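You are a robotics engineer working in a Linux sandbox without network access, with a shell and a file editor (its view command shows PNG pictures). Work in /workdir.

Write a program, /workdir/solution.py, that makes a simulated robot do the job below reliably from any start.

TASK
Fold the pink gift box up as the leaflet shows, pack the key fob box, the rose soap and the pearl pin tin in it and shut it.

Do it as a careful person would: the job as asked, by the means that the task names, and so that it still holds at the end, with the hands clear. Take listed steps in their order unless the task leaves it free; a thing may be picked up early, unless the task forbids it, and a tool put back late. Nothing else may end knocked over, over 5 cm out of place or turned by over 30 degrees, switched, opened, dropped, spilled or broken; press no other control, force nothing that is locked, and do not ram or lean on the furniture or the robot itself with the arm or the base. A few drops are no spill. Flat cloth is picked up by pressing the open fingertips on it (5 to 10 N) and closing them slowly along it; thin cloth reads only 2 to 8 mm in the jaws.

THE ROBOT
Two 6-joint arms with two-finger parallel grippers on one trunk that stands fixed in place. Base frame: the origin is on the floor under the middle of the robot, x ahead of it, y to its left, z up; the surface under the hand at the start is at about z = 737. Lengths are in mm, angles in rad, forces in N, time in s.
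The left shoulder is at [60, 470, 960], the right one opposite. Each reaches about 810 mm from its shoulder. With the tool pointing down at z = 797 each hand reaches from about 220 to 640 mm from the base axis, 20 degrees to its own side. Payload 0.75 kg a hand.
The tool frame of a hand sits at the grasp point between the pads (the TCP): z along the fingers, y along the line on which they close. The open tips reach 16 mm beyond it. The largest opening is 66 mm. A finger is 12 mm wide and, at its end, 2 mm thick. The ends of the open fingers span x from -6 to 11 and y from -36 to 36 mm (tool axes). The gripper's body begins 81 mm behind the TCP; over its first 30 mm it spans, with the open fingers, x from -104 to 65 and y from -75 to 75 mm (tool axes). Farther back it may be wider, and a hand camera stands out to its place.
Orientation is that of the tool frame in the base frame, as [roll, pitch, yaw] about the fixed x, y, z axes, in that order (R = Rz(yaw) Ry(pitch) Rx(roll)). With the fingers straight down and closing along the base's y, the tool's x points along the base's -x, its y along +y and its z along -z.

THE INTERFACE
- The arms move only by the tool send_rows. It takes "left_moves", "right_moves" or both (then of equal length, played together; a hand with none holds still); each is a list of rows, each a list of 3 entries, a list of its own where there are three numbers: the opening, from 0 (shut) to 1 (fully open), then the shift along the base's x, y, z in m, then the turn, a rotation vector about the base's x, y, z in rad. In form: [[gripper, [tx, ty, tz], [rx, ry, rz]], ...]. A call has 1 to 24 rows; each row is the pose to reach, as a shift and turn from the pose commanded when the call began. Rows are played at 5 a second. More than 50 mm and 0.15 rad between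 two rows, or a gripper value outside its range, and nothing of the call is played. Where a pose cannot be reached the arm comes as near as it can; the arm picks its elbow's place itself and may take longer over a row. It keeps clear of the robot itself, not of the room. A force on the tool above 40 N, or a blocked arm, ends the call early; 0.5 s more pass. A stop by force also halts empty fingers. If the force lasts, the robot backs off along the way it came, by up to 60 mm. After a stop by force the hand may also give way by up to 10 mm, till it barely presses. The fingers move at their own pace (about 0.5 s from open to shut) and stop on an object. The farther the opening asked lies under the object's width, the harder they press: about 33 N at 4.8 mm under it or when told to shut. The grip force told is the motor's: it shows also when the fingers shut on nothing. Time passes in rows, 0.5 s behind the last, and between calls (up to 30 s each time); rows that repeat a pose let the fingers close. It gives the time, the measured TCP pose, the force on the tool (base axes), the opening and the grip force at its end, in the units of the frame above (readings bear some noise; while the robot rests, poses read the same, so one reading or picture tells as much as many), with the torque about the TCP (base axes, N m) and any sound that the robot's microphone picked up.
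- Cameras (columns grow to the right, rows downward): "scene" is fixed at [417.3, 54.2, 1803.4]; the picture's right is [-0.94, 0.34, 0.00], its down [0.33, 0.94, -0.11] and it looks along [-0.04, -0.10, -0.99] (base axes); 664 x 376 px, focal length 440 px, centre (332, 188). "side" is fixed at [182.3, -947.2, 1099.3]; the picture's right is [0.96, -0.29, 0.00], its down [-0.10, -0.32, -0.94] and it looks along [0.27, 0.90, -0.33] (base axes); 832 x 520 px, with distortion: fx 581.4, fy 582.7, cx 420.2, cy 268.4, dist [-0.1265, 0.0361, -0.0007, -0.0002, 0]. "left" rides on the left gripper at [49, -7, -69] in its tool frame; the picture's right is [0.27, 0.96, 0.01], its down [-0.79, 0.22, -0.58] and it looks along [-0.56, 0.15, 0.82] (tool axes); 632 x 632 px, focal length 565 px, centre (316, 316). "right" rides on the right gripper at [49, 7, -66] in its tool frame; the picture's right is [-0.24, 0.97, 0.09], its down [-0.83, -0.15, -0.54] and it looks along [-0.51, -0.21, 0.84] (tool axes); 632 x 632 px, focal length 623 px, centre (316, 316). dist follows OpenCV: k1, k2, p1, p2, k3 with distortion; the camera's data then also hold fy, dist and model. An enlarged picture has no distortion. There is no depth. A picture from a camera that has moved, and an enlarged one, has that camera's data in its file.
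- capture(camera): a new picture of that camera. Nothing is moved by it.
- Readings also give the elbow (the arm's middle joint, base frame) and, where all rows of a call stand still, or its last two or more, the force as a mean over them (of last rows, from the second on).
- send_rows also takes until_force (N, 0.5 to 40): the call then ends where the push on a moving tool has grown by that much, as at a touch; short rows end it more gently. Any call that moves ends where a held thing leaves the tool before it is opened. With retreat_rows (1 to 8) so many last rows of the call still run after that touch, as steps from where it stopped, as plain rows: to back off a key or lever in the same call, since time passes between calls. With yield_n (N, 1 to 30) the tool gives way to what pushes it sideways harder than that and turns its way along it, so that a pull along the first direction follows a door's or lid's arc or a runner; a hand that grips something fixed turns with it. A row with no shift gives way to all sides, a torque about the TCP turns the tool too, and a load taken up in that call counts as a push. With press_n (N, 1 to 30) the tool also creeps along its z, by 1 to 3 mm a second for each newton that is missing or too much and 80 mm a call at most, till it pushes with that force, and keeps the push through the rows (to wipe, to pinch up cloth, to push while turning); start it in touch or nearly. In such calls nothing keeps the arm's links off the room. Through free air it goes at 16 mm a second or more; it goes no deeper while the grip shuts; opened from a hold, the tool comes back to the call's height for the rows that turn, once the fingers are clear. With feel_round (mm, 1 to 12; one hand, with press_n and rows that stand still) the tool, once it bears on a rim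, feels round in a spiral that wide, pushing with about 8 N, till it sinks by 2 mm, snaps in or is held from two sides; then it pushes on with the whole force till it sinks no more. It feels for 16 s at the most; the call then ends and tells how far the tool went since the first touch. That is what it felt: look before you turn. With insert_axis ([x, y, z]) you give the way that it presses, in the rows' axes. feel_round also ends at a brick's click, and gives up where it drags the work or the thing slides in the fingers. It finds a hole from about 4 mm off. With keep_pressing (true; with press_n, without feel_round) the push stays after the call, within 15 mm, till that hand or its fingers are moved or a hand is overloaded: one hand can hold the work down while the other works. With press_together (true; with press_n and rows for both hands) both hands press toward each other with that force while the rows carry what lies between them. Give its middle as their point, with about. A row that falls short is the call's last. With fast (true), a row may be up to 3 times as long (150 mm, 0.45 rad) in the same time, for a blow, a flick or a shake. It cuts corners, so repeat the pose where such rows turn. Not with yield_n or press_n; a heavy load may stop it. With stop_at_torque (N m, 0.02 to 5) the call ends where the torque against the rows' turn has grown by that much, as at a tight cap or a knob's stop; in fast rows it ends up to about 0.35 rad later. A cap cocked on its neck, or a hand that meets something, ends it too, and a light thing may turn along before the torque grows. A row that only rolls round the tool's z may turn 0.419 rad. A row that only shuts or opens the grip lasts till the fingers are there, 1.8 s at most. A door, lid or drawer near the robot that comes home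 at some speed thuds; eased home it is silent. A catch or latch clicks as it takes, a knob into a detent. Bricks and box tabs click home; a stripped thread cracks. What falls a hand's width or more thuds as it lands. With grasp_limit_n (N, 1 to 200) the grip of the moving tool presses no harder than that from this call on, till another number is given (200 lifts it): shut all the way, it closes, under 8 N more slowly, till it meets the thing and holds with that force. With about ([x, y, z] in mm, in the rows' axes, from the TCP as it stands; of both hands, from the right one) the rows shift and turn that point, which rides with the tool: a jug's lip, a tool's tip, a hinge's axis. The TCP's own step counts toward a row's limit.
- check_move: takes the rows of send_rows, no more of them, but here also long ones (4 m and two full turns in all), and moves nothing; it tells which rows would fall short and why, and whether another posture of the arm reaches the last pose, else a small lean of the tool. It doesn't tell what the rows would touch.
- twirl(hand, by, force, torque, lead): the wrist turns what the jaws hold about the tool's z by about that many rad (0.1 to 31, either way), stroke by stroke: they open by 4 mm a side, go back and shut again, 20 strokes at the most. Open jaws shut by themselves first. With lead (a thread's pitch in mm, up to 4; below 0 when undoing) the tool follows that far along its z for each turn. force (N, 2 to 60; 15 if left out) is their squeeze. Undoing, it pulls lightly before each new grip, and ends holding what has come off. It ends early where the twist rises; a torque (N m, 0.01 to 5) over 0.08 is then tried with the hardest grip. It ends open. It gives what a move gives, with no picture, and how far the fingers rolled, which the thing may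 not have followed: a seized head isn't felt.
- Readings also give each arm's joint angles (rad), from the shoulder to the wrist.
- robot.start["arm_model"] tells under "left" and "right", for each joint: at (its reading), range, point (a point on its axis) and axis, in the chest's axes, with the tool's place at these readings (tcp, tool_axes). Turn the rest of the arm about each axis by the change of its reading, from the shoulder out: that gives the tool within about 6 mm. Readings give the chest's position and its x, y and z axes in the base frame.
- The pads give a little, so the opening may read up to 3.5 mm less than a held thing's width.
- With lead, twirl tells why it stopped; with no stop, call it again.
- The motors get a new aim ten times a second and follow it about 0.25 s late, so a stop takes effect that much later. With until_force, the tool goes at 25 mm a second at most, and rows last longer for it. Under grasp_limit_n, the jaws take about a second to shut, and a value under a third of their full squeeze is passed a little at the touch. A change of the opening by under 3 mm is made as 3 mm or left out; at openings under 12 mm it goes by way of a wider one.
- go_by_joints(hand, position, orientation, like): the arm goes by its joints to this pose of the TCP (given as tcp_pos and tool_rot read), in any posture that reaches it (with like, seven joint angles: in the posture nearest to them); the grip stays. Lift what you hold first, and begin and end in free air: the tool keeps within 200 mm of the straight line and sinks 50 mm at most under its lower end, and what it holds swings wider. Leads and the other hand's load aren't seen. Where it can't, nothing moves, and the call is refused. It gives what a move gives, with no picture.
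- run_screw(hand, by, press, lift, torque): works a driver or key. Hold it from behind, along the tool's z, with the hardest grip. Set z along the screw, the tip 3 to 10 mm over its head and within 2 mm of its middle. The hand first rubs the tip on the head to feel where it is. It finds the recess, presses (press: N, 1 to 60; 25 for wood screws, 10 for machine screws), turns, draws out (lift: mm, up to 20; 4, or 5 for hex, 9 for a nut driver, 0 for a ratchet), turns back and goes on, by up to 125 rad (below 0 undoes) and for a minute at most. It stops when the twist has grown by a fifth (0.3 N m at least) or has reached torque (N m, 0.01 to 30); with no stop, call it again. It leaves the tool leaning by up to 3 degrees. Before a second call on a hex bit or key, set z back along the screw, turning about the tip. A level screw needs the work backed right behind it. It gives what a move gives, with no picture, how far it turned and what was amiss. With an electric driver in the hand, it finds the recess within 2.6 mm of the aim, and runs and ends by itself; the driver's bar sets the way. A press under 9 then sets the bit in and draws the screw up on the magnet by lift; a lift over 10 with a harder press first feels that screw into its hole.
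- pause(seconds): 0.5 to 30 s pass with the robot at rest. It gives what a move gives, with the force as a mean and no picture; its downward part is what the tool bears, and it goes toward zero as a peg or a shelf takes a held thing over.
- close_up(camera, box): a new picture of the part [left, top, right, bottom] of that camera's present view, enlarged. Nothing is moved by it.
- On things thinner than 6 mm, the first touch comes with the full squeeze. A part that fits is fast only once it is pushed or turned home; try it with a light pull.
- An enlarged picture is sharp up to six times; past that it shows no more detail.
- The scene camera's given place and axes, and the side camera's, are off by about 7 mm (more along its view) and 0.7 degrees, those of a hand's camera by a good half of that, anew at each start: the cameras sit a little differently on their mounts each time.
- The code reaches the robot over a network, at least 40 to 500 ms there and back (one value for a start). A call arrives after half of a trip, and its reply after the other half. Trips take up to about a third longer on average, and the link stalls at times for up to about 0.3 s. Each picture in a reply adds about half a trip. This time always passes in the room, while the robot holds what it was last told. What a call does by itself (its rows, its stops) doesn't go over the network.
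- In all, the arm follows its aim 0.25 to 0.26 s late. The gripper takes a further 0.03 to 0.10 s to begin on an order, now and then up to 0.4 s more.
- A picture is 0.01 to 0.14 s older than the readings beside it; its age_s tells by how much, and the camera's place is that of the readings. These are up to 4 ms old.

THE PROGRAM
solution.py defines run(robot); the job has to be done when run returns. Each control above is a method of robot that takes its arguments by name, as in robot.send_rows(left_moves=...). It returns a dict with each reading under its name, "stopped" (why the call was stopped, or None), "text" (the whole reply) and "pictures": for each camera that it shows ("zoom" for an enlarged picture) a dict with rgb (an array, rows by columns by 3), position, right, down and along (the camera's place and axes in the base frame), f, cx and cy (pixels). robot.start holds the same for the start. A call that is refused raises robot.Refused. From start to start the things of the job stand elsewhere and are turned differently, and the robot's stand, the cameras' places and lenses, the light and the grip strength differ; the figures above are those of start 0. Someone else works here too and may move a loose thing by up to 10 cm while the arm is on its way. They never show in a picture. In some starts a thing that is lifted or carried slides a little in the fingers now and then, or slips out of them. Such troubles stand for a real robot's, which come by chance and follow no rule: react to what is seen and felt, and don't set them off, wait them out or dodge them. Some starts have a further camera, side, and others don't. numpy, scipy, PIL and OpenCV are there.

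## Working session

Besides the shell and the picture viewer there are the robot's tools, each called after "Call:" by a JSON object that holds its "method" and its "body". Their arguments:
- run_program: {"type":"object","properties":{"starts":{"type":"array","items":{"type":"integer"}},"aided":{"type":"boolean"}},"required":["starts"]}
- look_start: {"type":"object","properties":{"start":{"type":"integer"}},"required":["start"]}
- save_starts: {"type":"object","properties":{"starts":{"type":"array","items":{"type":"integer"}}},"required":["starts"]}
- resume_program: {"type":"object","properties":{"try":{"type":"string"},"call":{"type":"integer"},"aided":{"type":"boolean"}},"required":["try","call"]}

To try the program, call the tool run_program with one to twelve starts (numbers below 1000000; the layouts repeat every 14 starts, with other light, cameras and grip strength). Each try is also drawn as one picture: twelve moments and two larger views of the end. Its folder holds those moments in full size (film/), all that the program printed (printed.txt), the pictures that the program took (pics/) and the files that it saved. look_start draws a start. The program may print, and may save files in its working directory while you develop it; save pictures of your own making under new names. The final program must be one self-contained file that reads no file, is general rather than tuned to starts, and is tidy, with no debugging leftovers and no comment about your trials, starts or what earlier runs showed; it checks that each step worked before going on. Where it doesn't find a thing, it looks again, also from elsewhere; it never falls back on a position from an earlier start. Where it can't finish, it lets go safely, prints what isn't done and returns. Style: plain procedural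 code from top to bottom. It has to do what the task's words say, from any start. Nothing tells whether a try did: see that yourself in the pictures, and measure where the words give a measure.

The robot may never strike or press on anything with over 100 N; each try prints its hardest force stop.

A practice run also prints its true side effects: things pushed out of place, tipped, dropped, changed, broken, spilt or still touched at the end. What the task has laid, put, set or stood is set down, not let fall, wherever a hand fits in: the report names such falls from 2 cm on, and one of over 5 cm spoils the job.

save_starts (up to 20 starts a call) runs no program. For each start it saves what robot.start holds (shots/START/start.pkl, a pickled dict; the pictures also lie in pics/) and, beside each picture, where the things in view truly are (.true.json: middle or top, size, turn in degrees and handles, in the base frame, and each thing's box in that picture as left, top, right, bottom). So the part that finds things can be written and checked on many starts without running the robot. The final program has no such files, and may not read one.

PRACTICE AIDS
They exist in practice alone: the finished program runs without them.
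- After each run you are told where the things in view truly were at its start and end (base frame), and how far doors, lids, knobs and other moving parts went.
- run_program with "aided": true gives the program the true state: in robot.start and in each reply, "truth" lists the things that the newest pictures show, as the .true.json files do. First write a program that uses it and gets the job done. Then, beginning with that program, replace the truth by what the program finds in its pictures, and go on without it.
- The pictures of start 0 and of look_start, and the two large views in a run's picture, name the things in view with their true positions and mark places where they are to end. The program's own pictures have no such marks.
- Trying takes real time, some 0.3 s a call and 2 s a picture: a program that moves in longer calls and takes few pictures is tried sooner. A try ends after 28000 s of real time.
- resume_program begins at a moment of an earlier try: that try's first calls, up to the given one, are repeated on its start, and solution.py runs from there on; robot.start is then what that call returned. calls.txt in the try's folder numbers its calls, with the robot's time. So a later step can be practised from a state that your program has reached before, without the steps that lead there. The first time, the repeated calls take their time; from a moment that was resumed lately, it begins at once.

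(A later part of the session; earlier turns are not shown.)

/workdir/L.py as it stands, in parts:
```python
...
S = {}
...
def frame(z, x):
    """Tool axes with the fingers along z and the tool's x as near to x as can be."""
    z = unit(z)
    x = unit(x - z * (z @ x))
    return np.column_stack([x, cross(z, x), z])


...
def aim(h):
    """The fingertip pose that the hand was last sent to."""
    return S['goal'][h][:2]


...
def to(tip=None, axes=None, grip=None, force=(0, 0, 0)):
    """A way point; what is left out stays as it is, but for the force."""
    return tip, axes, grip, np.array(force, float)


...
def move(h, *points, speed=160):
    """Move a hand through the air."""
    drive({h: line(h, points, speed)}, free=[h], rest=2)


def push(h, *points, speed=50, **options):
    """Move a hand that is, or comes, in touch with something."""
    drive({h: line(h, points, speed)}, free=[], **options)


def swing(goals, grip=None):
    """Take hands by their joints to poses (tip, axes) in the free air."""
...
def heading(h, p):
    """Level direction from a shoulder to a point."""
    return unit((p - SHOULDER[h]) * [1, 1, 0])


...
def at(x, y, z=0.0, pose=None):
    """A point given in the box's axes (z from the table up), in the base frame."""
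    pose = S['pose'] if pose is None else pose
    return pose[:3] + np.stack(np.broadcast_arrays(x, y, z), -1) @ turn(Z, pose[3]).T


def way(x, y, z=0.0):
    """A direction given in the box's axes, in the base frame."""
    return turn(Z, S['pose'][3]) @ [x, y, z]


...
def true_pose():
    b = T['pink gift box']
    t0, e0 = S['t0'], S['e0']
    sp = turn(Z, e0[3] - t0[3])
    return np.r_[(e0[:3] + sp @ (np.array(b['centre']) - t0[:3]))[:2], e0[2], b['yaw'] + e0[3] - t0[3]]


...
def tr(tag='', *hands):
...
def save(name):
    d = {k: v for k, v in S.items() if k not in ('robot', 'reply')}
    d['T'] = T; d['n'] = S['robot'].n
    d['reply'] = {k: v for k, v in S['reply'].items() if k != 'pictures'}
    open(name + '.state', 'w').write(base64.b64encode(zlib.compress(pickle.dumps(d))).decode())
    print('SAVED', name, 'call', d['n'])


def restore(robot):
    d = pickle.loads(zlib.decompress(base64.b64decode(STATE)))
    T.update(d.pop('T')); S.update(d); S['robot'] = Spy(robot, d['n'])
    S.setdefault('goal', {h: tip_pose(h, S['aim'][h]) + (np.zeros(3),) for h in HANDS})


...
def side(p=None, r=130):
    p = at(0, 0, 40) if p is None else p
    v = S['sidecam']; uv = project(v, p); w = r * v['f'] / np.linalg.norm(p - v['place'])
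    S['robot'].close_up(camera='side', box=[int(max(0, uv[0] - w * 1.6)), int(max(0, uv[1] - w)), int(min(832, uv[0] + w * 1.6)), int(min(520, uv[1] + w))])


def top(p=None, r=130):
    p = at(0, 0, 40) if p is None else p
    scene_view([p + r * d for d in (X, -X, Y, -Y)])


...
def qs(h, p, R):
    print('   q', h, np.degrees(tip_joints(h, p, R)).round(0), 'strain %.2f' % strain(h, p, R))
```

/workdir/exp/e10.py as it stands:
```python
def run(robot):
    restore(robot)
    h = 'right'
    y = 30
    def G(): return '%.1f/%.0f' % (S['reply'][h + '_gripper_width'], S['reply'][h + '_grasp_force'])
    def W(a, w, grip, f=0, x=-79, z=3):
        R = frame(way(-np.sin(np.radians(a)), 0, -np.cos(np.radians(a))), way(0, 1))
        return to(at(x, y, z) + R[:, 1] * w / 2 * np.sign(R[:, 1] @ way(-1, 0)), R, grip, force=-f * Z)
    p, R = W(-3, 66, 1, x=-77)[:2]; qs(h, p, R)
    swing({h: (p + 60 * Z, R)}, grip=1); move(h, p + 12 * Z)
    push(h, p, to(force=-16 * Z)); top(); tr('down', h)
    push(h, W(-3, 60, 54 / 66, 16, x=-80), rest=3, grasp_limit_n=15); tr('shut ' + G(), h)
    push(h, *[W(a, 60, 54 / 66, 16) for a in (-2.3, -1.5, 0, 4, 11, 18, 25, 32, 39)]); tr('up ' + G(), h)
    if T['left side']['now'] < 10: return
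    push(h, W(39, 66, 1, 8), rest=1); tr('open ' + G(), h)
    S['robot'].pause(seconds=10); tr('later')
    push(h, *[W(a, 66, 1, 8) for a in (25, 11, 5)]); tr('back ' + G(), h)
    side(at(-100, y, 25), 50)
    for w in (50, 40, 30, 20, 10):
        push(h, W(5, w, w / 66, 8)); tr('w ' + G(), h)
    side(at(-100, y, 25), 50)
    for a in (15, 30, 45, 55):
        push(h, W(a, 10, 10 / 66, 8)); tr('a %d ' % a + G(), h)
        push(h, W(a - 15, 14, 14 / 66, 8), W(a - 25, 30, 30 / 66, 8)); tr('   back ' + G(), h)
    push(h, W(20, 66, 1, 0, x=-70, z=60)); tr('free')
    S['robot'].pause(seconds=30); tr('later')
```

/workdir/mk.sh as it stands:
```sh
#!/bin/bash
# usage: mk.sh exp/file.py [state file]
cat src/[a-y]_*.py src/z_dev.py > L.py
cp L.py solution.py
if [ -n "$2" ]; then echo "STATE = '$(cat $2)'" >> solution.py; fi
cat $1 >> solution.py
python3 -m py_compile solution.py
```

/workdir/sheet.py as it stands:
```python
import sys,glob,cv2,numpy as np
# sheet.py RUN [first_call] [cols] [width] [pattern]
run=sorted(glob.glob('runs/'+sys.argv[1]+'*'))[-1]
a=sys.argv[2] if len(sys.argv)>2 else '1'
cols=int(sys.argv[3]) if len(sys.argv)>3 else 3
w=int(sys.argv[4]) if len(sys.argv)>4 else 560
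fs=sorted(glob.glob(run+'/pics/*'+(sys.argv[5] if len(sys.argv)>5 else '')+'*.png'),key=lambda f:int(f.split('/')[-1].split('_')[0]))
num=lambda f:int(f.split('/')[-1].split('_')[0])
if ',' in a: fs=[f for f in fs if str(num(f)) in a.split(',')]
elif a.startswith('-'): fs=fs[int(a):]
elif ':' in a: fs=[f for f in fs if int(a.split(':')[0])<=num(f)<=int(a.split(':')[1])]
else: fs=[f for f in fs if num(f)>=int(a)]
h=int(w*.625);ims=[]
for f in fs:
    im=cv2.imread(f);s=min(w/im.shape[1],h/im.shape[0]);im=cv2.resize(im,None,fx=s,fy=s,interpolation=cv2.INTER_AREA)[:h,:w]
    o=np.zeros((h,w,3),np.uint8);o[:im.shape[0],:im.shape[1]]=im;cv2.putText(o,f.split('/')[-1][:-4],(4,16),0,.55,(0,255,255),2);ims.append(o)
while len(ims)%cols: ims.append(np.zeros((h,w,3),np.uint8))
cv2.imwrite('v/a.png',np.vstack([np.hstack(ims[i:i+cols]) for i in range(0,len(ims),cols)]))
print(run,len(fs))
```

Call:
{"method": "resume_program", "body": {"try": "009_start0", "call": 33, "aided": true}}

```text
start 0: the program ran to its end; ended at 104 s after 20 calls; force stops 0; side effects: order box is still touched; order box left side is still touched; picture: runs/021_start0/film.png
truly, at the start (base frame, mm): pink gift box middle [371.0, -136.0, 738.0], turned 165.0 degrees; key fob box middle [333.0, 129.0, 747.0], turned -150.0 degrees; pink gift box inside top [371.0, -138.0, 740.0], turned 165.0 degrees; rose soap middle [409.0, 252.0, 747.0], turned 127.0 degrees; pearl pin tin middle [434.0, 153.0, 746.0], turned -42.0 degrees; pink gift box back wall middle [343.0, -241.0, 738.0], turned to -0.0 degrees (shut 90.0, open 0.0); pink gift box left side middle [480.0, -166.0, 738.0], turned to -0.0 degrees (shut 90.0, open 0.0); pink gift box left back ear middle [452.0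, -269.0, 738.0], turned to 0.0 degrees (shut 90.0, open 0.0); pink gift box right side middle [262.0, -106.0, 738.0], turned to -0.0 degrees (shut 90.0, open 0.0); pink gift box front wall middle [399.0, -32.0, 738.0], turned to -0.0 degrees (shut 90.0, open 0.0); pink gift box right back ear middle [234.0, -210.0, 738.0], turned to 0.0 degrees (shut 90.0, open 0.0); pink gift box left front ear middle [508.0, -62.0, 738.0], turned to -0.0 degrees (shut 90.0, open 0.0); pink gift box wall top middle [407.0, -3.0, 738.0], turned to -0.0 degrees (shut 90.0, open 0.0); pink gift box lid middle [316.0, -340.0, 738.0], turned to 0.0 degrees (shut 90.0, open 0.0); pink gift box inner wall middle [415.0, 26.0, 738.0], turned to -0.0 degrees (shut 90.0, open 0.0); pink gift box right front ear middle [290.0, -3.0, 738.0], turned to -0.0 degrees (shut 90.0, open 0.0)
truly, at the end (base frame, mm): pink gift box middle [370.0, -136.0, 738.0], turned 165.0 degrees; key fob box middle [333.0, 129.0, 747.0], turned -150.0 degrees; pink gift box inside top [369.0, -138.0, 740.0], turned 165.0 degrees; rose soap middle [409.0, 252.0, 747.0], turned 127.0 degrees; pearl pin tin middle [434.0, 153.0, 746.0], turned -42.0 degrees; pink gift box left side middle [479.0, -166.0, 742.0], turned to 7.4 degrees (shut 90.0, open 0.0); pink gift box left back ear middle [450.0, -270.0, 742.0], turned to 0.0 degrees (shut 90.0, open 0.0); pink gift box back wall middle [341.0, -240.0, 738.0], turned to 0.0 degrees (shut 90.0, open 0.0); pink gift box left front ear middle [507.0, -62.0, 742.0], turned to 0.0 degrees (shut 90.0, open 0.0); pink gift box front wall middle [399.0, -31.0, 738.0], turned to 0.1 degrees (shut 90.0, open 0.0); pink gift box left lid wing middle [411.0, -370.0, 738.0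], turned to 0.0 degrees (shut 90.0, open 0.0); pink gift box wall top middle [406.0, -3.0, 738.0], turned to -0.0 degrees (shut 90.0, open 0.0); pink gift box lid middle [313.0, -340.0, 738.0], turned to -0.0 degrees (shut 90.0, open 0.0); pink gift box right side middle [261.0, -106.0, 738.0], turned to 0.0 degrees (shut 90.0, open 0.0); pink gift box inner wall middle [414.0, 26.0, 738.0], turned to -0.0 degrees (shut 90.0, open 0.0); pink gift box right back ear middle [232.0, -209.0, 738.0], turned to 0.0 degrees (shut 90.0, open 0.0)
truly, parts that move: pink gift box back wall turns from 90 (shut) to 0 (open) degrees: -0 at the start, -0 to -0 on the way, 0 at the end; pink gift box left side turns from 90 (shut) to 0 (open) degrees: -0 at the start, -0 to 7.4 on the way, 7.4 at the end; pink gift box left back ear turns from 90 (shut) to 0 (open) degrees: 0 at the start, 0 to 0 on the way, 0 at the end; pink gift box right side turns from 90 (shut) to 0 (open) degrees: -0 at the start, -0 to -0 on the way, 0 at the end; pink gift box front wall turns from 90 (shut) to 0 (open) degrees: -0 at the start, -0 to 0.1 on the way, 0.1 at the end; pink gift box right back ear turns from 90 (shut) to 0 (open) degrees: 0 at the start, 0 to 0 on the way, 0 at the end; pink gift box left front ear turns from 90 (shut) to 0 (open) degrees: -0 at the start, -0 to -0 on the way, 0 at the end; pink gift box wall top turns from 90 (shut) to 0 (open) degrees: -0 at the start, -0 to -0 on the way, -0 at the end
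   q right [ 34.  46.  79.   1.  57. -43.] strain 0.00
[37] down a=-2.8 b=0.0   box[0. 0.] 0 t0 | r [-110.    30.9    1.3] e[-0.   0.9  0. ] F[-1. -1. 23.]
[38] shut 62.4/16 a=-2.9 b=0.0   box[-1. -0.] 0 t0 | r [-109.6   30.9    1.3] e[ 0.3  0.9 -0.1] F[ 1.  0. 21.]
[40] -2.3 57.6/8 a=-1.9 b=-0.3  Ls=1.0 box[1. 0.] 0 t0 | r [-110.6   31.3    1.8] e[-1.6  1.3  0. ] F[-6. -7. 13.]
[42] -1.5 57.6/8 a=-1.4 b=-0.1  Ls=1.5 box[1. 0.] 0 t0 | r [-110.4   31.3    2.2] e[-1.4  1.3 -0. ] F[-6. -7. 11.]
[44] -0.7 57.6/8 a=-0.6 b=-0.3  Ls=2.5 box[1. 0.] 0 t0 | r [-110.    31.2    2.6] e[-1.   1.2 -0. ] F[-6. -8. 11.]
[46] 0.0 57.6/7 a=0.0 b=0.0  Ls=3.1 box[1. 0.] 0 t0 | r [-109.9   31.4    2.9] e[-0.9  1.4 -0.1] F[-6. -7. 12.]
[48] 1.0 57.4/8 a=0.9 b=-0.2  Ls=4.1 box[1. 0.] 0 t0 | r [-110.    31.7    3.8] e[-1.   1.7  0.2] F[-6. -6. 11.]
[50] 2.0 57.4/7 a=1.8 b=0.0  Ls=5.0 box[1. 0.] 0 t0 | r [-109.8   31.8    4.2] e[-0.9  1.8  0.1] F[-5. -6. 12.]
[52] 4.0 57.2/7 a=4.0 b=-0.2  Ls=7.4 box[1. 0.] 0 t0 | r [-109.6   31.7    5.1] e[-0.6  1.7  0. ] F[-6. -7. 12.]
```

```bash
cd /workdir; python3 sheet.py 021 -6 3 500
```

```text
runs/021_start0 6
```

View /workdir/v/a.png

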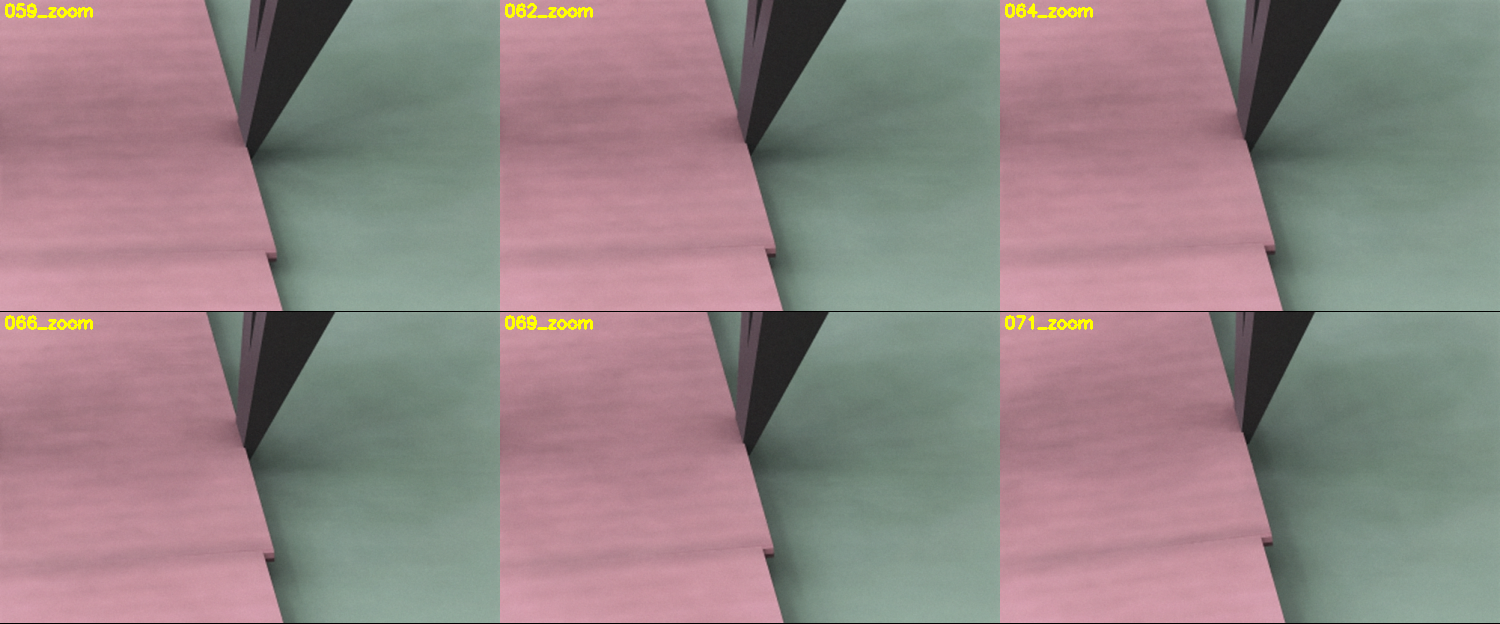

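```bash
cd /workdir; python3 - <<'EOF'
s=open('exp/e10.py').read()
s=s.replace("force=-16 * Z","force=-18 * Z")
s=s.replace("push(h, W(-3, 60, 54 / 66, 16, x=-80), rest=3, grasp_limit_n=15)","push(h, to(grip=0, force=-18 * Z), rest=5, grasp_limit_n=11)")
s=s.replace("push(h, *[W(a, 60, 54 / 66, 16) for a in (-2.3, -1.5, 0, 4, 11, 18, 25, 32, 39)])","w = S['reply'][h + '_gripper_width']; push(h, *[W(a, w, 0, 18, x=-110 + w / 2) for a in np.r_[-2.5, -1.5, 0:30:2]])")
s=s.replace("W(39, 66, 1, 8)","W(28, 66, 1, 8)").replace("(25, 11, 5)","(24, 20, 15, 10, 5)")
s=s.replace("< 10: return","< 20: return")
open('exp/e10.py','w').write(s)
EOF
./mk.sh exp/e10.py runs/009_start0/cal.state
```

```text
(no output)
```

Call:
{"method": "resume_program", "body": {"try": "009_start0", "call": 33, "aided": true}}

```text
start 0: the program ran to its end; ended at 101 s after 6 calls; force stops 0; side effects: the hand isn't clear of order box; picture: runs/022_start0/film.png
truly, at the start (base frame, mm): pink gift box middle [371.0, -136.0, 738.0], turned 165.0 degrees; key fob box middle [333.0, 129.0, 747.0], turned -150.0 degrees; pink gift box inside top [371.0, -138.0, 740.0], turned 165.0 degrees; rose soap middle [409.0, 252.0, 747.0], turned 127.0 degrees; pearl pin tin middle [434.0, 153.0, 746.0], turned -42.0 degrees; pink gift box back wall middle [343.0, -241.0, 738.0], turned to -0.0 degrees (shut 90.0, open 0.0); pink gift box left side middle [480.0, -166.0, 738.0], turned to -0.0 degrees (shut 90.0, open 0.0); pink gift box left back ear middle [452.0, -269.0, 738.0], turned to 0.0 degrees (shut 90.0, open 0.0); pink gift box right side middle [262.0, -106.0, 738.0], turned to -0.0 degrees (shut 90.0, open 0.0); pink gift box front wall middle [399.0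, -32.0, 738.0], turned to -0.0 degrees (shut 90.0, open 0.0); pink gift box right back ear middle [234.0, -210.0, 738.0], turned to 0.0 degrees (shut 90.0, open 0.0); pink gift box left front ear middle [508.0, -62.0, 738.0], turned to -0.0 degrees (shut 90.0, open 0.0); pink gift box wall top middle [407.0, -3.0, 738.0], turned to -0.0 degrees (shut 90.0, open 0.0); pink gift box lid middle [316.0, -340.0, 738.0], turned to 0.0 degrees (shut 90.0, open 0.0); pink gift box inner wall middle [415.0, 26.0, 738.0], turned to -0.0 degrees (shut 90.0, open 0.0); pink gift box right front ear middle [290.0, -3.0, 738.0], turned to -0.0 degrees (shut 90.0, open 0.0)
truly, at the end (base frame, mm): pink gift box middle [373.0, -137.0, 738.0], turned 165.0 degrees; key fob box middle [333.0, 129.0, 747.0], turned -150.0 degrees; pink gift box inside top [373.0, -139.0, 740.0], turned 165.0 degrees; rose soap middle [409.0, 252.0, 747.0], turned 127.0 degrees; pearl pin tin middle [434.0, 153.0, 746.0], turned -42.0 degrees; pink gift box left side middle [482.0, -167.0, 741.0], turned to 6.4 degrees (shut 90.0, open 0.0); pink gift box left back ear middle [453.0, -271.0, 741.0], turned to 0.0 degrees (shut 90.0, open 0.0); pink gift box back wall middle [344.0, -241.0, 738.0], turned to 0.0 degrees (shut 90.0, open 0.0); pink gift box left front ear middle [510.0, -63.0, 741.0], turned to 0.0 degrees (shut 90.0, open 0.0); pink gift box front wall middle [402.0, -33.0, 738.0], turned to 0.0 degrees (shut 90.0, open 0.0); pink gift box wall top middle [410.0, -4.0, 738.0], turned to -0.0 degrees (shut 90.0, open 0.0); pink gift box left lid wing middle [415.0, -371.0, 738.0], turned to 0.0 degrees (shut 90.0, open 0.0); pink gift box right side middle [264.0, -107.0, 738.0],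 turned to 0.0 degrees (shut 90.0, open 0.0); pink gift box lid middle [317.0, -341.0, 738.0], turned to -0.0 degrees (shut 90.0, open 0.0); pink gift box inner wall middle [418.0, 25.0, 738.0], turned to -0.0 degrees (shut 90.0, open 0.0); pink gift box right back ear middle [236.0, -211.0, 738.0], turned to 0.0 degrees (shut 90.0, open 0.0)
truly, parts that move: pink gift box back wall turns from 90 (shut) to 0 (open) degrees: -0 at the start, -0 to -0 on the way, 0 at the end; pink gift box left side turns from 90 (shut) to 0 (open) degrees: -0 at the start, -0 to 6.4 on the way, 6.4 at the end; pink gift box left back ear turns from 90 (shut) to 0 (open) degrees: 0 at the start, 0 to 0 on the way, 0 at the end; pink gift box right side turns from 90 (shut) to 0 (open) degrees: -0 at the start, -0 to -0 on the way, 0 at the end; pink gift box front wall turns from 90 (shut) to 0 (open) degrees: -0 at the start, -0 to -0 on the way, 0 at the end; pink gift box right back ear turns from 90 (shut) to 0 (open) degrees: 0 at the start, 0 to 0 on the way, 0 at the end; pink gift box left front ear turns from 90 (shut) to 0 (open) degrees: -0 at the start, -0 to -0 on the way, 0 at the end; pink gift box wall top turns from 90 (shut) to 0 (open) degrees: -0 at the start, -0 to -0 on the way, -0 at the end
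   q right [ 34.  46.  79.   1.  57. -43.] strain 0.00
[37] down  box[0. 0.] 0 t0 | r [-109.9   30.8    1.3] e[0.1 0.8 0. ] F[ 2.  3. 25.]
[38] shut 62.8/10  box[-1.  1.] 0 t0 | r [-109.9   30.9    1.3] e[0.1 0.9 0. ] F[-0. -0. 26.]
[39] up 34.0/0 Ls=6.4 box[-2.  0.] 0 t0 | r [-96.3  31.5  11.1] e[10.   1.5 -6.7] F[ 1. -2. 10.]
```

```bash
cd /workdir; cat > exp/e11.py <<'EOF'
def run(robot):
    restore(robot)
    h = 'right'
    y = 30
    def G(): return '%.1f/%.0f' % (S['reply'][h + '_gripper_width'], S['reply'][h + '_grasp_force'])
    def W(a, w, grip, f=0, x=-79, z=3):
        R = frame(way(-np.sin(np.radians(a)), 0, -np.cos(np.radians(a))), way(0, 1))
        return to(at(x, y, z) + R[:, 1] * w / 2 * np.sign(R[:, 1] @ way(-1, 0)), R, grip, force=-f * Z)
    p, R = W(-3, 66, 1, x=-77)[:2]; qs(h, p, R)
    swing({h: (p + 60 * Z, R)}, grip=1); move(h, p + 12 * Z)
    push(h, p, to(force=-18 * Z)); top(); tr('down', h)
    for stroke in range(3):
        push(h, to(grip=40 / 66, force=-18 * Z), rest=5, grasp_limit_n=12); tr('shut ' + G(), h)
        w = S['reply'][h + '_gripper_width']
        for a in (-2, 4, 10, 13, 16, 19, 22, 25, 28):
            push(h, *[W(b, w, None, 18, x=-79) for b in (a - 3, a - 1.5, a) if b > -3]); tr('%.1f ' % a + G(), h)
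            if S['reply'][h + '_grasp_force'] < 3: break
            w = S['reply'][h + '_gripper_width']
        push(h, W(a, 66, 1, 5, x=-77)); tr('open', h)
        S['pose'] = true_pose()
        move(h, W(a, 66, 1, x=-77, z=10), W(-3, 66, 1, x=-78, z=10))
        push(h, W(-3, 66, 1, x=-78), to(force=-18 * Z))
    save('three')
EOF
./mk.sh exp/e11.py runs/009_start0/cal.state
```

```text
(no output)
```

Call:
{"method": "resume_program", "body": {"try": "009_start0", "call": 33, "aided": true}}

```text
start 0: the program ran to its end; ended at 144 s after 26 calls; force stops 0; side effects: order box is still touched; picture: runs/023_start0/film.png
truly, at the start (base frame, mm): pink gift box middle [371.0, -136.0, 738.0], turned 165.0 degrees; key fob box middle [333.0, 129.0, 747.0], turned -150.0 degrees; pink gift box inside top [371.0, -138.0, 740.0], turned 165.0 degrees; rose soap middle [409.0, 252.0, 747.0], turned 127.0 degrees; pearl pin tin middle [434.0, 153.0, 746.0], turned -42.0 degrees; pink gift box back wall middle [343.0, -241.0, 738.0], turned to -0.0 degrees (shut 90.0, open 0.0); pink gift box left side middle [480.0, -166.0, 738.0], turned to -0.0 degrees (shut 90.0, open 0.0); pink gift box left back ear middle [452.0, -269.0, 738.0], turned to 0.0 degrees (shut 90.0, open 0.0); pink gift box right side middle [262.0, -106.0, 738.0], turned to -0.0 degrees (shut 90.0, open 0.0); pink gift box front wall middle [399.0, -32.0, 738.0], turned to -0.0 degrees (shut 90.0, open 0.0); pink gift box right back ear middle [234.0, -210.0, 738.0], turned to 0.0 degrees (shut 90.0, open 0.0); pink gift box left front ear middle [508.0, -62.0, 738.0], turned to -0.0 degrees (shut 90.0, open 0.0); pink gift box wall top middle [407.0,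 -3.0, 738.0], turned to -0.0 degrees (shut 90.0, open 0.0); pink gift box lid middle [316.0, -340.0, 738.0], turned to 0.0 degrees (shut 90.0, open 0.0); pink gift box inner wall middle [415.0, 26.0, 738.0], turned to -0.0 degrees (shut 90.0, open 0.0); pink gift box right front ear middle [290.0, -3.0, 738.0], turned to -0.0 degrees (shut 90.0, open 0.0)
truly, at the end (base frame, mm): pink gift box middle [359.0, -139.0, 738.0], turned 163.0 degrees; key fob box middle [333.0, 129.0, 747.0], turned -150.0 degrees; pink gift box inside top [359.0, -141.0, 740.0], turned 163.0 degrees; rose soap middle [409.0, 252.0, 747.0], turned 127.0 degrees; pearl pin tin middle [434.0, 153.0, 746.0], turned -42.0 degrees; pink gift box left side middle [468.0, -171.0, 738.0], turned to 0.1 degrees (shut 90.0, open 0.0); pink gift box left back ear middle [437.0, -274.0, 738.0], turned to 0.1 degrees (shut 90.0, open 0.0); pink gift box left front ear middle [498.0, -68.0, 738.0], turned to 0.1 degrees (shut 90.0, open 0.0); pink gift box back wall middle [329.0, -243.0, 738.0], turned to 0.0 degrees (shut 90.0, open 0.0); pink gift box front wall middle [390.0, -35.0, 738.0], turned to 0.1 degrees (shut 90.0, open 0.0); pink gift box left lid wing middle [397.0, -374.0, 738.0], turned to 0.0 degrees (shut 90.0, open 0.0); pink gift box wall top middle [399.0, -7.0, 738.0], turned to -0.0 degrees (shut 90.0, open 0.0); pink gift box lid middle [299.0, -341.0, 738.0], turned to -0.0 degrees (shut 90.0, open 0.0); pink gift box inner wall middle [407.0, 22.0, 738.0], turned to -0.0 degrees (shut 90.0, open 0.0); pink gift box right side middle [251.0, -107.0, 738.0], turned to 0.0 degrees (shut 90.0, open 0.0); pink gift box right back ear middle [221.0, -210.0, 738.0], turned to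 0.0 degrees (shut 90.0, open 0.0)
truly, parts that move: pink gift box back wall turns from 90 (shut) to 0 (open) degrees: -0 at the start, -0 to -0 on the way, 0 at the end; pink gift box left side turns from 90 (shut) to 0 (open) degrees: -0 at the start, -0 to 15.1 on the way, 0.1 at the end; pink gift box left back ear turns from 90 (shut) to 0 (open) degrees: 0 at the start, 0 to 0.1 on the way, 0.1 at the end; pink gift box right side turns from 90 (shut) to 0 (open) degrees: -0 at the start, -0 to -0 on the way, 0 at the end; pink gift box front wall turns from 90 (shut) to 0 (open) degrees: -0 at the start, -0 to 0.1 on the way, 0.1 at the end; pink gift box right back ear turns from 90 (shut) to 0 (open) degrees: 0 at the start, 0 to 0 on the way, 0 at the end; pink gift box left front ear turns from 90 (shut) to 0 (open) degrees: -0 at the start, -0 to 0.1 on the way, 0.1 at the end; pink gift box wall top turns from 90 (shut) to 0 (open) degrees: -0 at the start, -0 to -0 on the way, -0 at the end
   q right [ 34.  46.  79.   1.  57. -43.] strain 0.00
[37] down  box[0. 0.] 0 t0 | r [-109.9   30.7    1.3] e[0.  0.7 0. ] F[ 2.  2. 25.]
[38] shut 62.6/10  box[-1.  1.] 0 t0 | r [-109.8   30.8    1.3] e[0.1 0.8 0.1] F[-0. -0. 26.]
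[39] -2.0 62.6/10 Ls=1.0 box[-1.  1.] 0 t0 | r [-110.1   30.7    1.7] e[ 0.2  0.7 -0.2] F[-5. -5. 15.]
[40] 4.0 62.2/9 Ls=8.4 box[-1.  1.] 0 t0 | r [-109.7   31.     5.4] e[0.6 1.  0.2] F[-7. -8. 11.]
[41] 10.0 61.6/7 Ls=15.1 box[-1.  1.] 0 t0 | r [-108.7   31.3    8.6] e[1.  1.3 0.2] F[-4. -3. 14.]
[42] 13.0 40.0/0  box[-0.  1.] 0 t0 | r [-99.   31.3   7.1] e[10.   1.3 -2.8] F[ 4.  1. 17.]
[43] open  box[3. 2.] 0 t0 | r [-108.6   31.9   10.5] e[0.5 1.9 0.1] F[1. 2. 1.]
[46] shut 60.8/9  box[-2.  0.] 0 t0 | r [-111.6   31.6    1.3] e[-0.6  1.6  0.1] F[-4. -4. 26.]
[47] -2.0 60.6/10 Ls=1.4 box[-2.  0.] 0 t0 | r [-111.5   31.9    1.9] e[-2.2  1.9 -0. ] F[-8. -7. 11.]
[48] 4.0 60.4/9 Ls=8.2 box[-2.  0.] 0 t0 | r [-111.    32.     4.8] e[-1.8  2.  -0.3] F[-6. -7. 12.]
[49] 10.0 46.8/0  box[-1.  1.] -1 t0 | r [-104.9   32.8    7. ] e[ 3.9  2.8 -1.2] F[-2. -2. 15.]
[50] open  box[3. 2.] -1 t0 | r [-111.9   30.7   11.8] e[-2.4  0.7  3.1] F[ 3.  4. -1.]
[53] shut 60.2/9  box[-1.  1.] 0 t0 | r [-112.2   29.2    1.4] e[-1.2 -0.8  0.2] F[ 0. -1. 24.]
[54] -2.0 60.0/10 Ls=1.7 box[-1.  1.] 0 t0 | r [-111.6   29.5    2. ] e[-2.5 -0.5  0. ] F[-5. -5. 12.]
[55] 4.0 58.8/10 Ls=7.9 box[-0.  1.] 0 t0 | r [-110.8   30.7    5.3] e[-1.8  0.7  0.2] F[-7. -7. 12.]
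[56] 10.0 48.0/0  box[1. 1.] 0 t0 | r [-105.3   31.5    6.9] e[ 2.7  1.5 -1.2] F[-2. -3. 13.]
[57] open  box[5. 3.] -1 t0 | r [-111.2   29.4   11.6] e[-1.7 -0.6  2.9] F[ 2.  4. -0.]
SAVED three call 59
```

```bash
cd /workdir; python3 - <<'EOF'
s=open('exp/e11.py').read()
s=s.replace("18","21").replace("for stroke in range(3)","for stroke in range(2)").replace("grasp_limit_n=12","grasp_limit_n=14")
s=s.replace("if b > -3]);","if b > -3], grasp_limit_n=15 + a / 5);")
s=s.replace("(-2, 4, 10, 13, 16, 19, 22, 25, 28)","(-1, 5, 10, 14, 18, 22, 26, 30, 34)")
open('exp/e11.py','w').write(s)
EOF
./mk.sh exp/e11.py runs/009_start0/cal.state
```

```text
(no output)
```

Call:
{"method": "resume_program", "body": {"try": "009_start0", "call": 33, "aided": true}}

```text
start 0: the program ran to its end; ended at 124 s after 18 calls; force stops 0; side effects: the hand isn't clear of order box; picture: runs/024_start0/film.png
truly, at the start (base frame, mm): pink gift box middle [371.0, -136.0, 738.0], turned 165.0 degrees; key fob box middle [333.0, 129.0, 747.0], turned -150.0 degrees; pink gift box inside top [371.0, -138.0, 740.0], turned 165.0 degrees; rose soap middle [409.0, 252.0, 747.0], turned 127.0 degrees; pearl pin tin middle [434.0, 153.0, 746.0], turned -42.0 degrees; pink gift box back wall middle [343.0, -241.0, 738.0], turned to -0.0 degrees (shut 90.0, open 0.0); pink gift box left side middle [480.0, -166.0, 738.0], turned to -0.0 degrees (shut 90.0, open 0.0); pink gift box left back ear middle [452.0, -269.0, 738.0], turned to 0.0 degrees (shut 90.0, open 0.0); pink gift box right side middle [262.0, -106.0, 738.0], turned to -0.0 degrees (shut 90.0, open 0.0); pink gift box front wall middle [399.0, -32.0, 738.0], turned to -0.0 degrees (shut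 90.0, open 0.0); pink gift box right back ear middle [234.0, -210.0, 738.0], turned to 0.0 degrees (shut 90.0, open 0.0); pink gift box left front ear middle [508.0, -62.0, 738.0], turned to -0.0 degrees (shut 90.0, open 0.0); pink gift box wall top middle [407.0, -3.0, 738.0], turned to -0.0 degrees (shut 90.0, open 0.0); pink gift box lid middle [316.0, -340.0, 738.0], turned to 0.0 degrees (shut 90.0, open 0.0); pink gift box inner wall middle [415.0, 26.0, 738.0], turned to -0.0 degrees (shut 90.0, open 0.0); pink gift box right front ear middle [290.0, -3.0, 738.0], turned to -0.0 degrees (shut 90.0, open 0.0)
truly, at the end (base frame, mm): pink gift box middle [358.0, -137.0, 738.0], turned 164.0 degrees; key fob box middle [333.0, 129.0, 747.0], turned -150.0 degrees; pink gift box inside top [358.0, -138.0, 740.0], turned 164.0 degrees; rose soap middle [409.0, 252.0, 747.0], turned 127.0 degrees; pearl pin tin middle [434.0, 153.0, 746.0], turned -42.0 degrees; pink gift box left side middle [467.0, -169.0, 738.0], turned to 0.1 degrees (shut 90.0, open 0.0); pink gift box left back ear middle [436.0, -272.0, 738.0], turned to 0.1 degrees (shut 90.0, open 0.0); pink gift box left front ear middle [497.0, -65.0, 738.0], turned to 0.1 degrees (shut 90.0, open 0.0); pink gift box back wall middle [328.0, -240.0, 738.0], turned to 0.0 degrees (shut 90.0, open 0.0); pink gift box front wall middle [389.0, -33.0, 738.0], turned to 0.1 degrees (shut 90.0, open 0.0); pink gift box left lid wing middle [396.0, -371.0, 738.0], turned to 0.0 degrees (shut 90.0, open 0.0); pink gift box wall top middle [397.0, -4.0, 738.0], turned to -0.0 degrees (shut 90.0, open 0.0); pink gift box lid middle [298.0, -339.0, 738.0], turned to -0.0 degrees (shut 90.0, open 0.0); pink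 gift box inner wall middle [406.0, 24.0, 738.0], turned to -0.0 degrees (shut 90.0, open 0.0); pink gift box right side middle [250.0, -104.0, 738.0], turned to 0.0 degrees (shut 90.0, open 0.0); pink gift box right back ear middle [219.0, -208.0, 738.0], turned to 0.0 degrees (shut 90.0, open 0.0)
truly, parts that move: pink gift box back wall turns from 90 (shut) to 0 (open) degrees: -0 at the start, -0 to 0.1 on the way, 0 at the end; pink gift box left side turns from 90 (shut) to 0 (open) degrees: -0 at the start, -0 to 8.9 on the way, 0.1 at the end; pink gift box left back ear turns from 90 (shut) to 0 (open) degrees: 0 at the start, 0 to 0.1 on the way, 0.1 at the end; pink gift box right side turns from 90 (shut) to 0 (open) degrees: -0 at the start, -0 to -0 on the way, 0 at the end; pink gift box front wall turns from 90 (shut) to 0 (open) degrees: -0 at the start, -0 to 0.1 on the way, 0.1 at the end; pink gift box right back ear turns from 90 (shut) to 0 (open) degrees: 0 at the start, 0 to 0 on the way, 0 at the end; pink gift box left front ear turns from 90 (shut) to 0 (open) degrees: -0 at the start, -0 to 0.1 on the way, 0.1 at the end; pink gift box wall top turns from 90 (shut) to 0 (open) degrees: -0 at the start, -0 to -0 on the way, -0 at the end
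   q right [ 34.  46.  79.   1.  57. -43.] strain 0.00
[37] down  box[0. 0.] 0 t0 | r [-109.2   31.6    1.3] e[0.7 1.6 0.1] F[ 3.  3. 27.]
[38] shut 61.6/12  box[-1. -0.] 0 t0 | r [-110.7   31.6    1.3] e[-0.8  1.6  0.1] F[ 1.  2. 31.]
[39] -1.0 61.6/13 Ls=2.1 box[-1. -0.] 0 t0 | r [-110.3   31.6    2.6] e[-0.5  1.6  0.1] F[-6. -7. 16.]
[40] 5.0 61.2/15 Ls=8.9 box[-1. -0.] 0 t0 | r [-109.9   31.8    5.4] e[-0.3  1.8 -0.3] F[-6. -7. 15.]
[41] 10.0 40.2/0  box[-0.  1.] -1 t0 | r [-101.2   33.1    6.1] e[ 7.9  3.1 -2.2] F[ 1. -1. 17.]
[42] open  box[4. 2.] -1 t0 | r [-111.    29.3   12. ] e[-1.5 -0.7  3.2] F[3. 5. 1.]
[45] shut 60.8/11  box[-2. -1.] 0 t0 | r [-111.8   31.9    1.1] e[-0.8  1.9 -0.1] F[-1.  0. 29.]
[46] -1.0 60.6/12 Ls=2.0 box[-2. -1.] 0 t0 | r [-111.6   32.     2.2] e[-2.2  2.  -0.3] F[-6. -7. 13.]
[47] 5.0 55.6/15 Ls=7.6 box[2. 1.] 0 t0 | r [-110.4   33.6    5.3] e[-1.2  3.6 -0.4] F[-6. -6. 15.]
[48] 10.0 39.8/0  box[3. 1.] 0 t0 | r [-105.3   34.3    6.1] e[ 1.1  4.3 -1.7] F[-4. -4. 15.]
[49] open  box[9. 2.] 0 t0 | r [-111.1   33.2   10.7] e[-1.6  3.2  2. ] F[2. 4. 0.]
SAVED three call 51
```

```bash
cd /workdir; python3 - <<'EOF'
s=open('exp/e11.py').read()
s=s.replace("grasp_limit_n=15 + a / 5","grasp_limit_n=13 + a / 50").replace("grasp_limit_n=14","grasp_limit_n=12")
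s=s.replace("tr('%.1f ' % a + G(), h)","tr('%.1f ' % a + G() + ' M%.2f' % (S['reply'][h + '_torque'] @ way(0, 1)), h)")
open('exp/e11.py','w').write(s)
EOF
./mk.sh exp/e11.py runs/009_start0/cal.state
```

```text
(no output)
```

Call:
{"method": "resume_program", "body": {"try": "009_start0", "call": 33, "aided": true}}

```text
start 0: the program ran to its end; ended at 139 s after 26 calls; force stops 0; side effects: order box is still touched; picture: runs/025_start0/film.png
truly, at the start (base frame, mm): pink gift box middle [371.0, -136.0, 738.0], turned 165.0 degrees; key fob box middle [333.0, 129.0, 747.0], turned -150.0 degrees; pink gift box inside top [371.0, -138.0, 740.0], turned 165.0 degrees; rose soap middle [409.0, 252.0, 747.0], turned 127.0 degrees; pearl pin tin middle [434.0, 153.0, 746.0], turned -42.0 degrees; pink gift box back wall middle [343.0, -241.0, 738.0], turned to -0.0 degrees (shut 90.0, open 0.0); pink gift box left side middle [480.0, -166.0, 738.0], turned to -0.0 degrees (shut 90.0, open 0.0); pink gift box left back ear middle [452.0, -269.0, 738.0], turned to 0.0 degrees (shut 90.0, open 0.0); pink gift box right side middle [262.0, -106.0, 738.0], turned to -0.0 degrees (shut 90.0, open 0.0); pink gift box front wall middle [399.0, -32.0, 738.0], turned to -0.0 degrees (shut 90.0, open 0.0); pink gift box right back ear middle [234.0, -210.0, 738.0], turned to 0.0 degrees (shut 90.0, open 0.0); pink gift box left front ear middle [508.0, -62.0, 738.0], turned to -0.0 degrees (shut 90.0, open 0.0); pink gift box wall top middle [407.0, -3.0, 738.0], turned to -0.0 degrees (shut 90.0, open 0.0); pink gift box lid middle [316.0, -340.0, 738.0], turned to 0.0 degrees (shut 90.0, open 0.0); pink gift box inner wall middle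 [415.0, 26.0, 738.0], turned to -0.0 degrees (shut 90.0, open 0.0); pink gift box right front ear middle [290.0, -3.0, 738.0], turned to -0.0 degrees (shut 90.0, open 0.0)
truly, at the end (base frame, mm): pink gift box middle [362.0, -136.0, 738.0], turned 164.0 degrees; key fob box middle [333.0, 129.0, 747.0], turned -150.0 degrees; pink gift box inside top [361.0, -137.0, 740.0], turned 164.0 degrees; rose soap middle [409.0, 252.0, 747.0], turned 127.0 degrees; pearl pin tin middle [434.0, 153.0, 746.0], turned -42.0 degrees; pink gift box left side middle [470.0, -166.0, 745.0], turned to 14.9 degrees (shut 90.0, open 0.0); pink gift box left back ear middle [440.0, -270.0, 745.0], turned to 0.0 degrees (shut 90.0, open 0.0); pink gift box left front ear middle [499.0, -63.0, 745.0], turned to -0.0 degrees (shut 90.0, open 0.0); pink gift box back wall middle [332.0, -240.0, 738.0], turned to 0.0 degrees (shut 90.0, open 0.0); pink gift box front wall middle [391.0, -31.0, 738.0], turned to 0.1 degrees (shut 90.0, open 0.0); pink gift box left lid wing middle [402.0, -370.0, 738.0], turned to 0.0 degrees (shut 90.0, open 0.0); pink gift box wall top middle [399.0, -3.0, 738.0], turned to 0.0 degrees (shut 90.0, open 0.0); pink gift box lid middle [304.0, -339.0, 738.0], turned to -0.0 degrees (shut 90.0, open 0.0); pink gift box inner wall middle [407.0, 26.0, 738.0], turned to -0.0 degrees (shut 90.0, open 0.0); pink gift box right side middle [253.0, -105.0, 738.0], turned to 0.0 degrees (shut 90.0, open 0.0); pink gift box right back ear middle [224.0, -208.0, 738.0], turned to 0.0 degrees (shut 90.0, open 0.0)
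truly, parts that move: pink gift box back wall turns from 90 (shut) to 0 (open) degrees: -0 at the start, -0 to -0 on the way, 0 at the end; pink gift box left side turns from 90 (shut) to 0 (open) degrees: -0 at the start, -0 to 38.8 on the way, 14.9 at the end; pink gift box left back ear turns from 90 (shut) to 0 (open) degrees: 0 at the start, 0 to 0 on the way, 0 at the end; pink gift box right side turns from 90 (shut) to 0 (open) degrees: -0 at the start, -0 to -0 on the way, 0 at the end; pink gift box front wall turns from 90 (shut) to 0 (open) degrees: -0 at the start, -0 to 0.1 on the way, 0.1 at the end; pink gift box right back ear turns from 90 (shut) to 0 (open) degrees: 0 at the start, 0 to 0 on the way, 0 at the end; pink gift box left front ear turns from 90 (shut) to 0 (open) degrees: -0 at the start, -0 to -0 on the way, -0 at the end; pink gift box wall top turns from 90 (shut) to 0 (open) degrees: -0 at the start, -0 to -0 on the way, 0 at the end
   q right [ 34.  46.  79.   1.  57. -43.] strain 0.00
[37] down  box[0. 0.] 0 t0 | r [-110.    31.     1.3] e[-0.1  1.   0. ] F[ 1.  2. 28.]
[38] shut 62.8/10  box[-1. -0.] 0 t0 | r [-109.7   30.9    1.3] e[0.2 0.9 0.1] F[ 3.  3. 31.]
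[39] -1.0 62.6/13 M-0.74 Ls=2.2 box[-1. -0.] 0 t0 | r [-109.2   30.9    2.3] e[ 1.2  0.9 -0.1] F[-6. -6. 17.]
[40] 5.0 62.2/12 M-0.65 Ls=9.3 box[-1. -0.] 0 t0 | r [-108.8   30.9    5.6] e[ 1.4  0.9 -0.2] F[-6. -8. 16.]
[41] 10.0 62.0/13 M-0.67 Ls=15.4 box[0. 0.] 0 t0 | r [-108.1   31.1    8.4] e[ 1.5  1.1 -0. ] F[-6. -8. 16.]
[42] 14.0 61.6/12 M-0.69 Ls=19.7 box[0. 0.] 0 t0 | r [-107.7   31.3   10.3] e[ 1.4  1.3 -0.2] F[-5. -6. 16.]
[43] 18.0 41.2/0 M-0.26 Ls=5.8 box[-0.  1.] 0 t0 | r [-99.4  31.9   9.3] e[ 8.9  1.9 -3.2] F[ 2. -2. 16.]
[44] open Ls=5.8 box[3. 2.] 0 t0 | r [-107.6   33.2   13.6] e[0.8 3.2 0.4] F[1. 2. 1.]
[47] shut 59.8/10 Ls=5.7 box[-2.  0.] 0 t0 | r [-111.7   32.5    1.2] e[-0.8  2.5 -0. ] F[ 1.  2. 29.]
[48] -1.0 59.6/13 M-0.65 Ls=7.7 box[-2.  0.] 0 t0 | r [-111.5   32.5    2.2] e[-2.6  2.5 -0.3] F[-6. -6. 16.]
[49] 5.0 59.2/12 M-0.58 Ls=14.8 box[-2.  0.] -1 t0 | r [-110.9   32.7    5.5] e[-2.2  2.7 -0.1] F[-7. -6. 15.]
[50] 10.0 58.8/13 M-0.60 Ls=20.6 box[-2.  0.] -1 t0 | r [-110.4   32.6    8. ] e[-2.3  2.6 -0.1] F[-6. -6. 15.]
[51] 14.0 50.2/11 M-0.40 Ls=19.4 box[3. 1.] -1 t0 | r [-109.6   34.8    9.1] e[-2.1  4.8 -1. ] F[-6. -6. 11.]
[52] 18.0 50.2/13 M-0.48 Ls=23.1 box[4. 1.] -1 t0 | r [-108.4   35.3   11. ] e[-5.6  5.3  0.2] F[-8. -6. 14.]
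[53] 22.0 50.2/13 M-0.43 Ls=27.5 box[4. 1.] -1 t0 | r [-107.7   35.3   12.7] e[-5.4  5.3  0.3] F[-7. -7. 15.]
[54] 26.0 50.0/13 M-0.47 Ls=31.1 box[4. 1.] -1 t0 | r [-106.7   35.2   14.3] e[-5.2  5.2  0.3] F[-5. -3. 16.]
[55] 30.0 50.0/13 M-0.49 Ls=34.9 box[4. 1.] -1 t0 | r [-106.    35.4   15.8] e[-5.4  5.4  0.3] F[-2. -0. 19.]
[56] 34.0 50.0/12 M-0.70 Ls=38.8 box[4. 1.] -1 t0 | r [-105.1   34.9   17.4] e[-5.3  4.9  0.4] F[ 0.  4. 29.]
[57] open Ls=14.9 box[ 6. -0.] -1 t0 | r [-104.1   28.8   22.6] e[ 0.3 -1.2  1.1] F[1. 3. 0.]
SAVED three call 59
```

```bash
cd /workdir; cat > exp/e12.py <<'EOF'
def run(robot):
    restore(robot)
    h = 'right'; g = 'left'
    y = 30
    def G(): return '%.1f/%.0f M%.2f' % (S['reply'][h + '_gripper_width'], S['reply'][h + '_grasp_force'], S['reply'][h + '_torque'] @ way(0, 1))
    def W(x, z, lean, f=(0, 0, 0), grip=1):
        R = frame(way(np.sin(np.radians(lean)), -.25, -np.cos(np.radians(lean))), way(0, 1))
        return to(at(x, y, z) + R[:, 1] * 33 * grip * np.sign(R[:, 1] @ way(1, 0)), R, force=way(*f))
    def P(a, r, d=1.5, lean=25):
        c, s = np.cos(np.radians(a)), np.sin(np.radians(a))
        return W(-86.5 - r * c - d * s, 1.5 + r * s - d * c, lean)
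    push(h, aim(h)[0] + 20 * Z)
    move(h, W(-160, 25, 30))
    p = at(20, -65, 3); R = frame(.6 * heading(g, p) - Z, way(1, 1)); qs(g, p, R)
    swing({g: (p + 100 * Z, R)}, grip=0); move(g, p + 15 * Z); push(g, p + 2 * Z, to(force=-15 * Z)); top(); tr('hold', g)
    S['pose'] = true_pose()
    move(h, W(-155, 4, 30)); push(h, W(-136, 4, 30), W(-130, 14, 30), W(-120, 22, 30)); tr('under', h); side(); top()
    for a in (60, 90, 110, 130, 150, 170):
        push(h, P(a - 30, 42), P(a - 15, 42), P(a, 42), speed=40); tr('%d ' % a + G(), h)
        if a in (90, 150): side(); top()
        push(h, P(a - 20, 45), P(a - 40, 50), P(max(a - 60, 20), 55), P(max(a - 80, 20), 55), P(max(a - 100, 20), 55), speed=60); tr('  back', h)
        if a == 90: S['robot'].pause(seconds=20); tr('later')
        push(h, P(max(a - 80, 20), 50), P(max(a - 60, 20), 45), P(a - 40, 42), P(a - 20, 42))
    move(h, P(120, 70), P(60, 75))
    S['robot'].pause(seconds=20); tr('later')
EOF
./mk.sh exp/e12.py runs/025_start0/three.state
```

```text
(no output)
```

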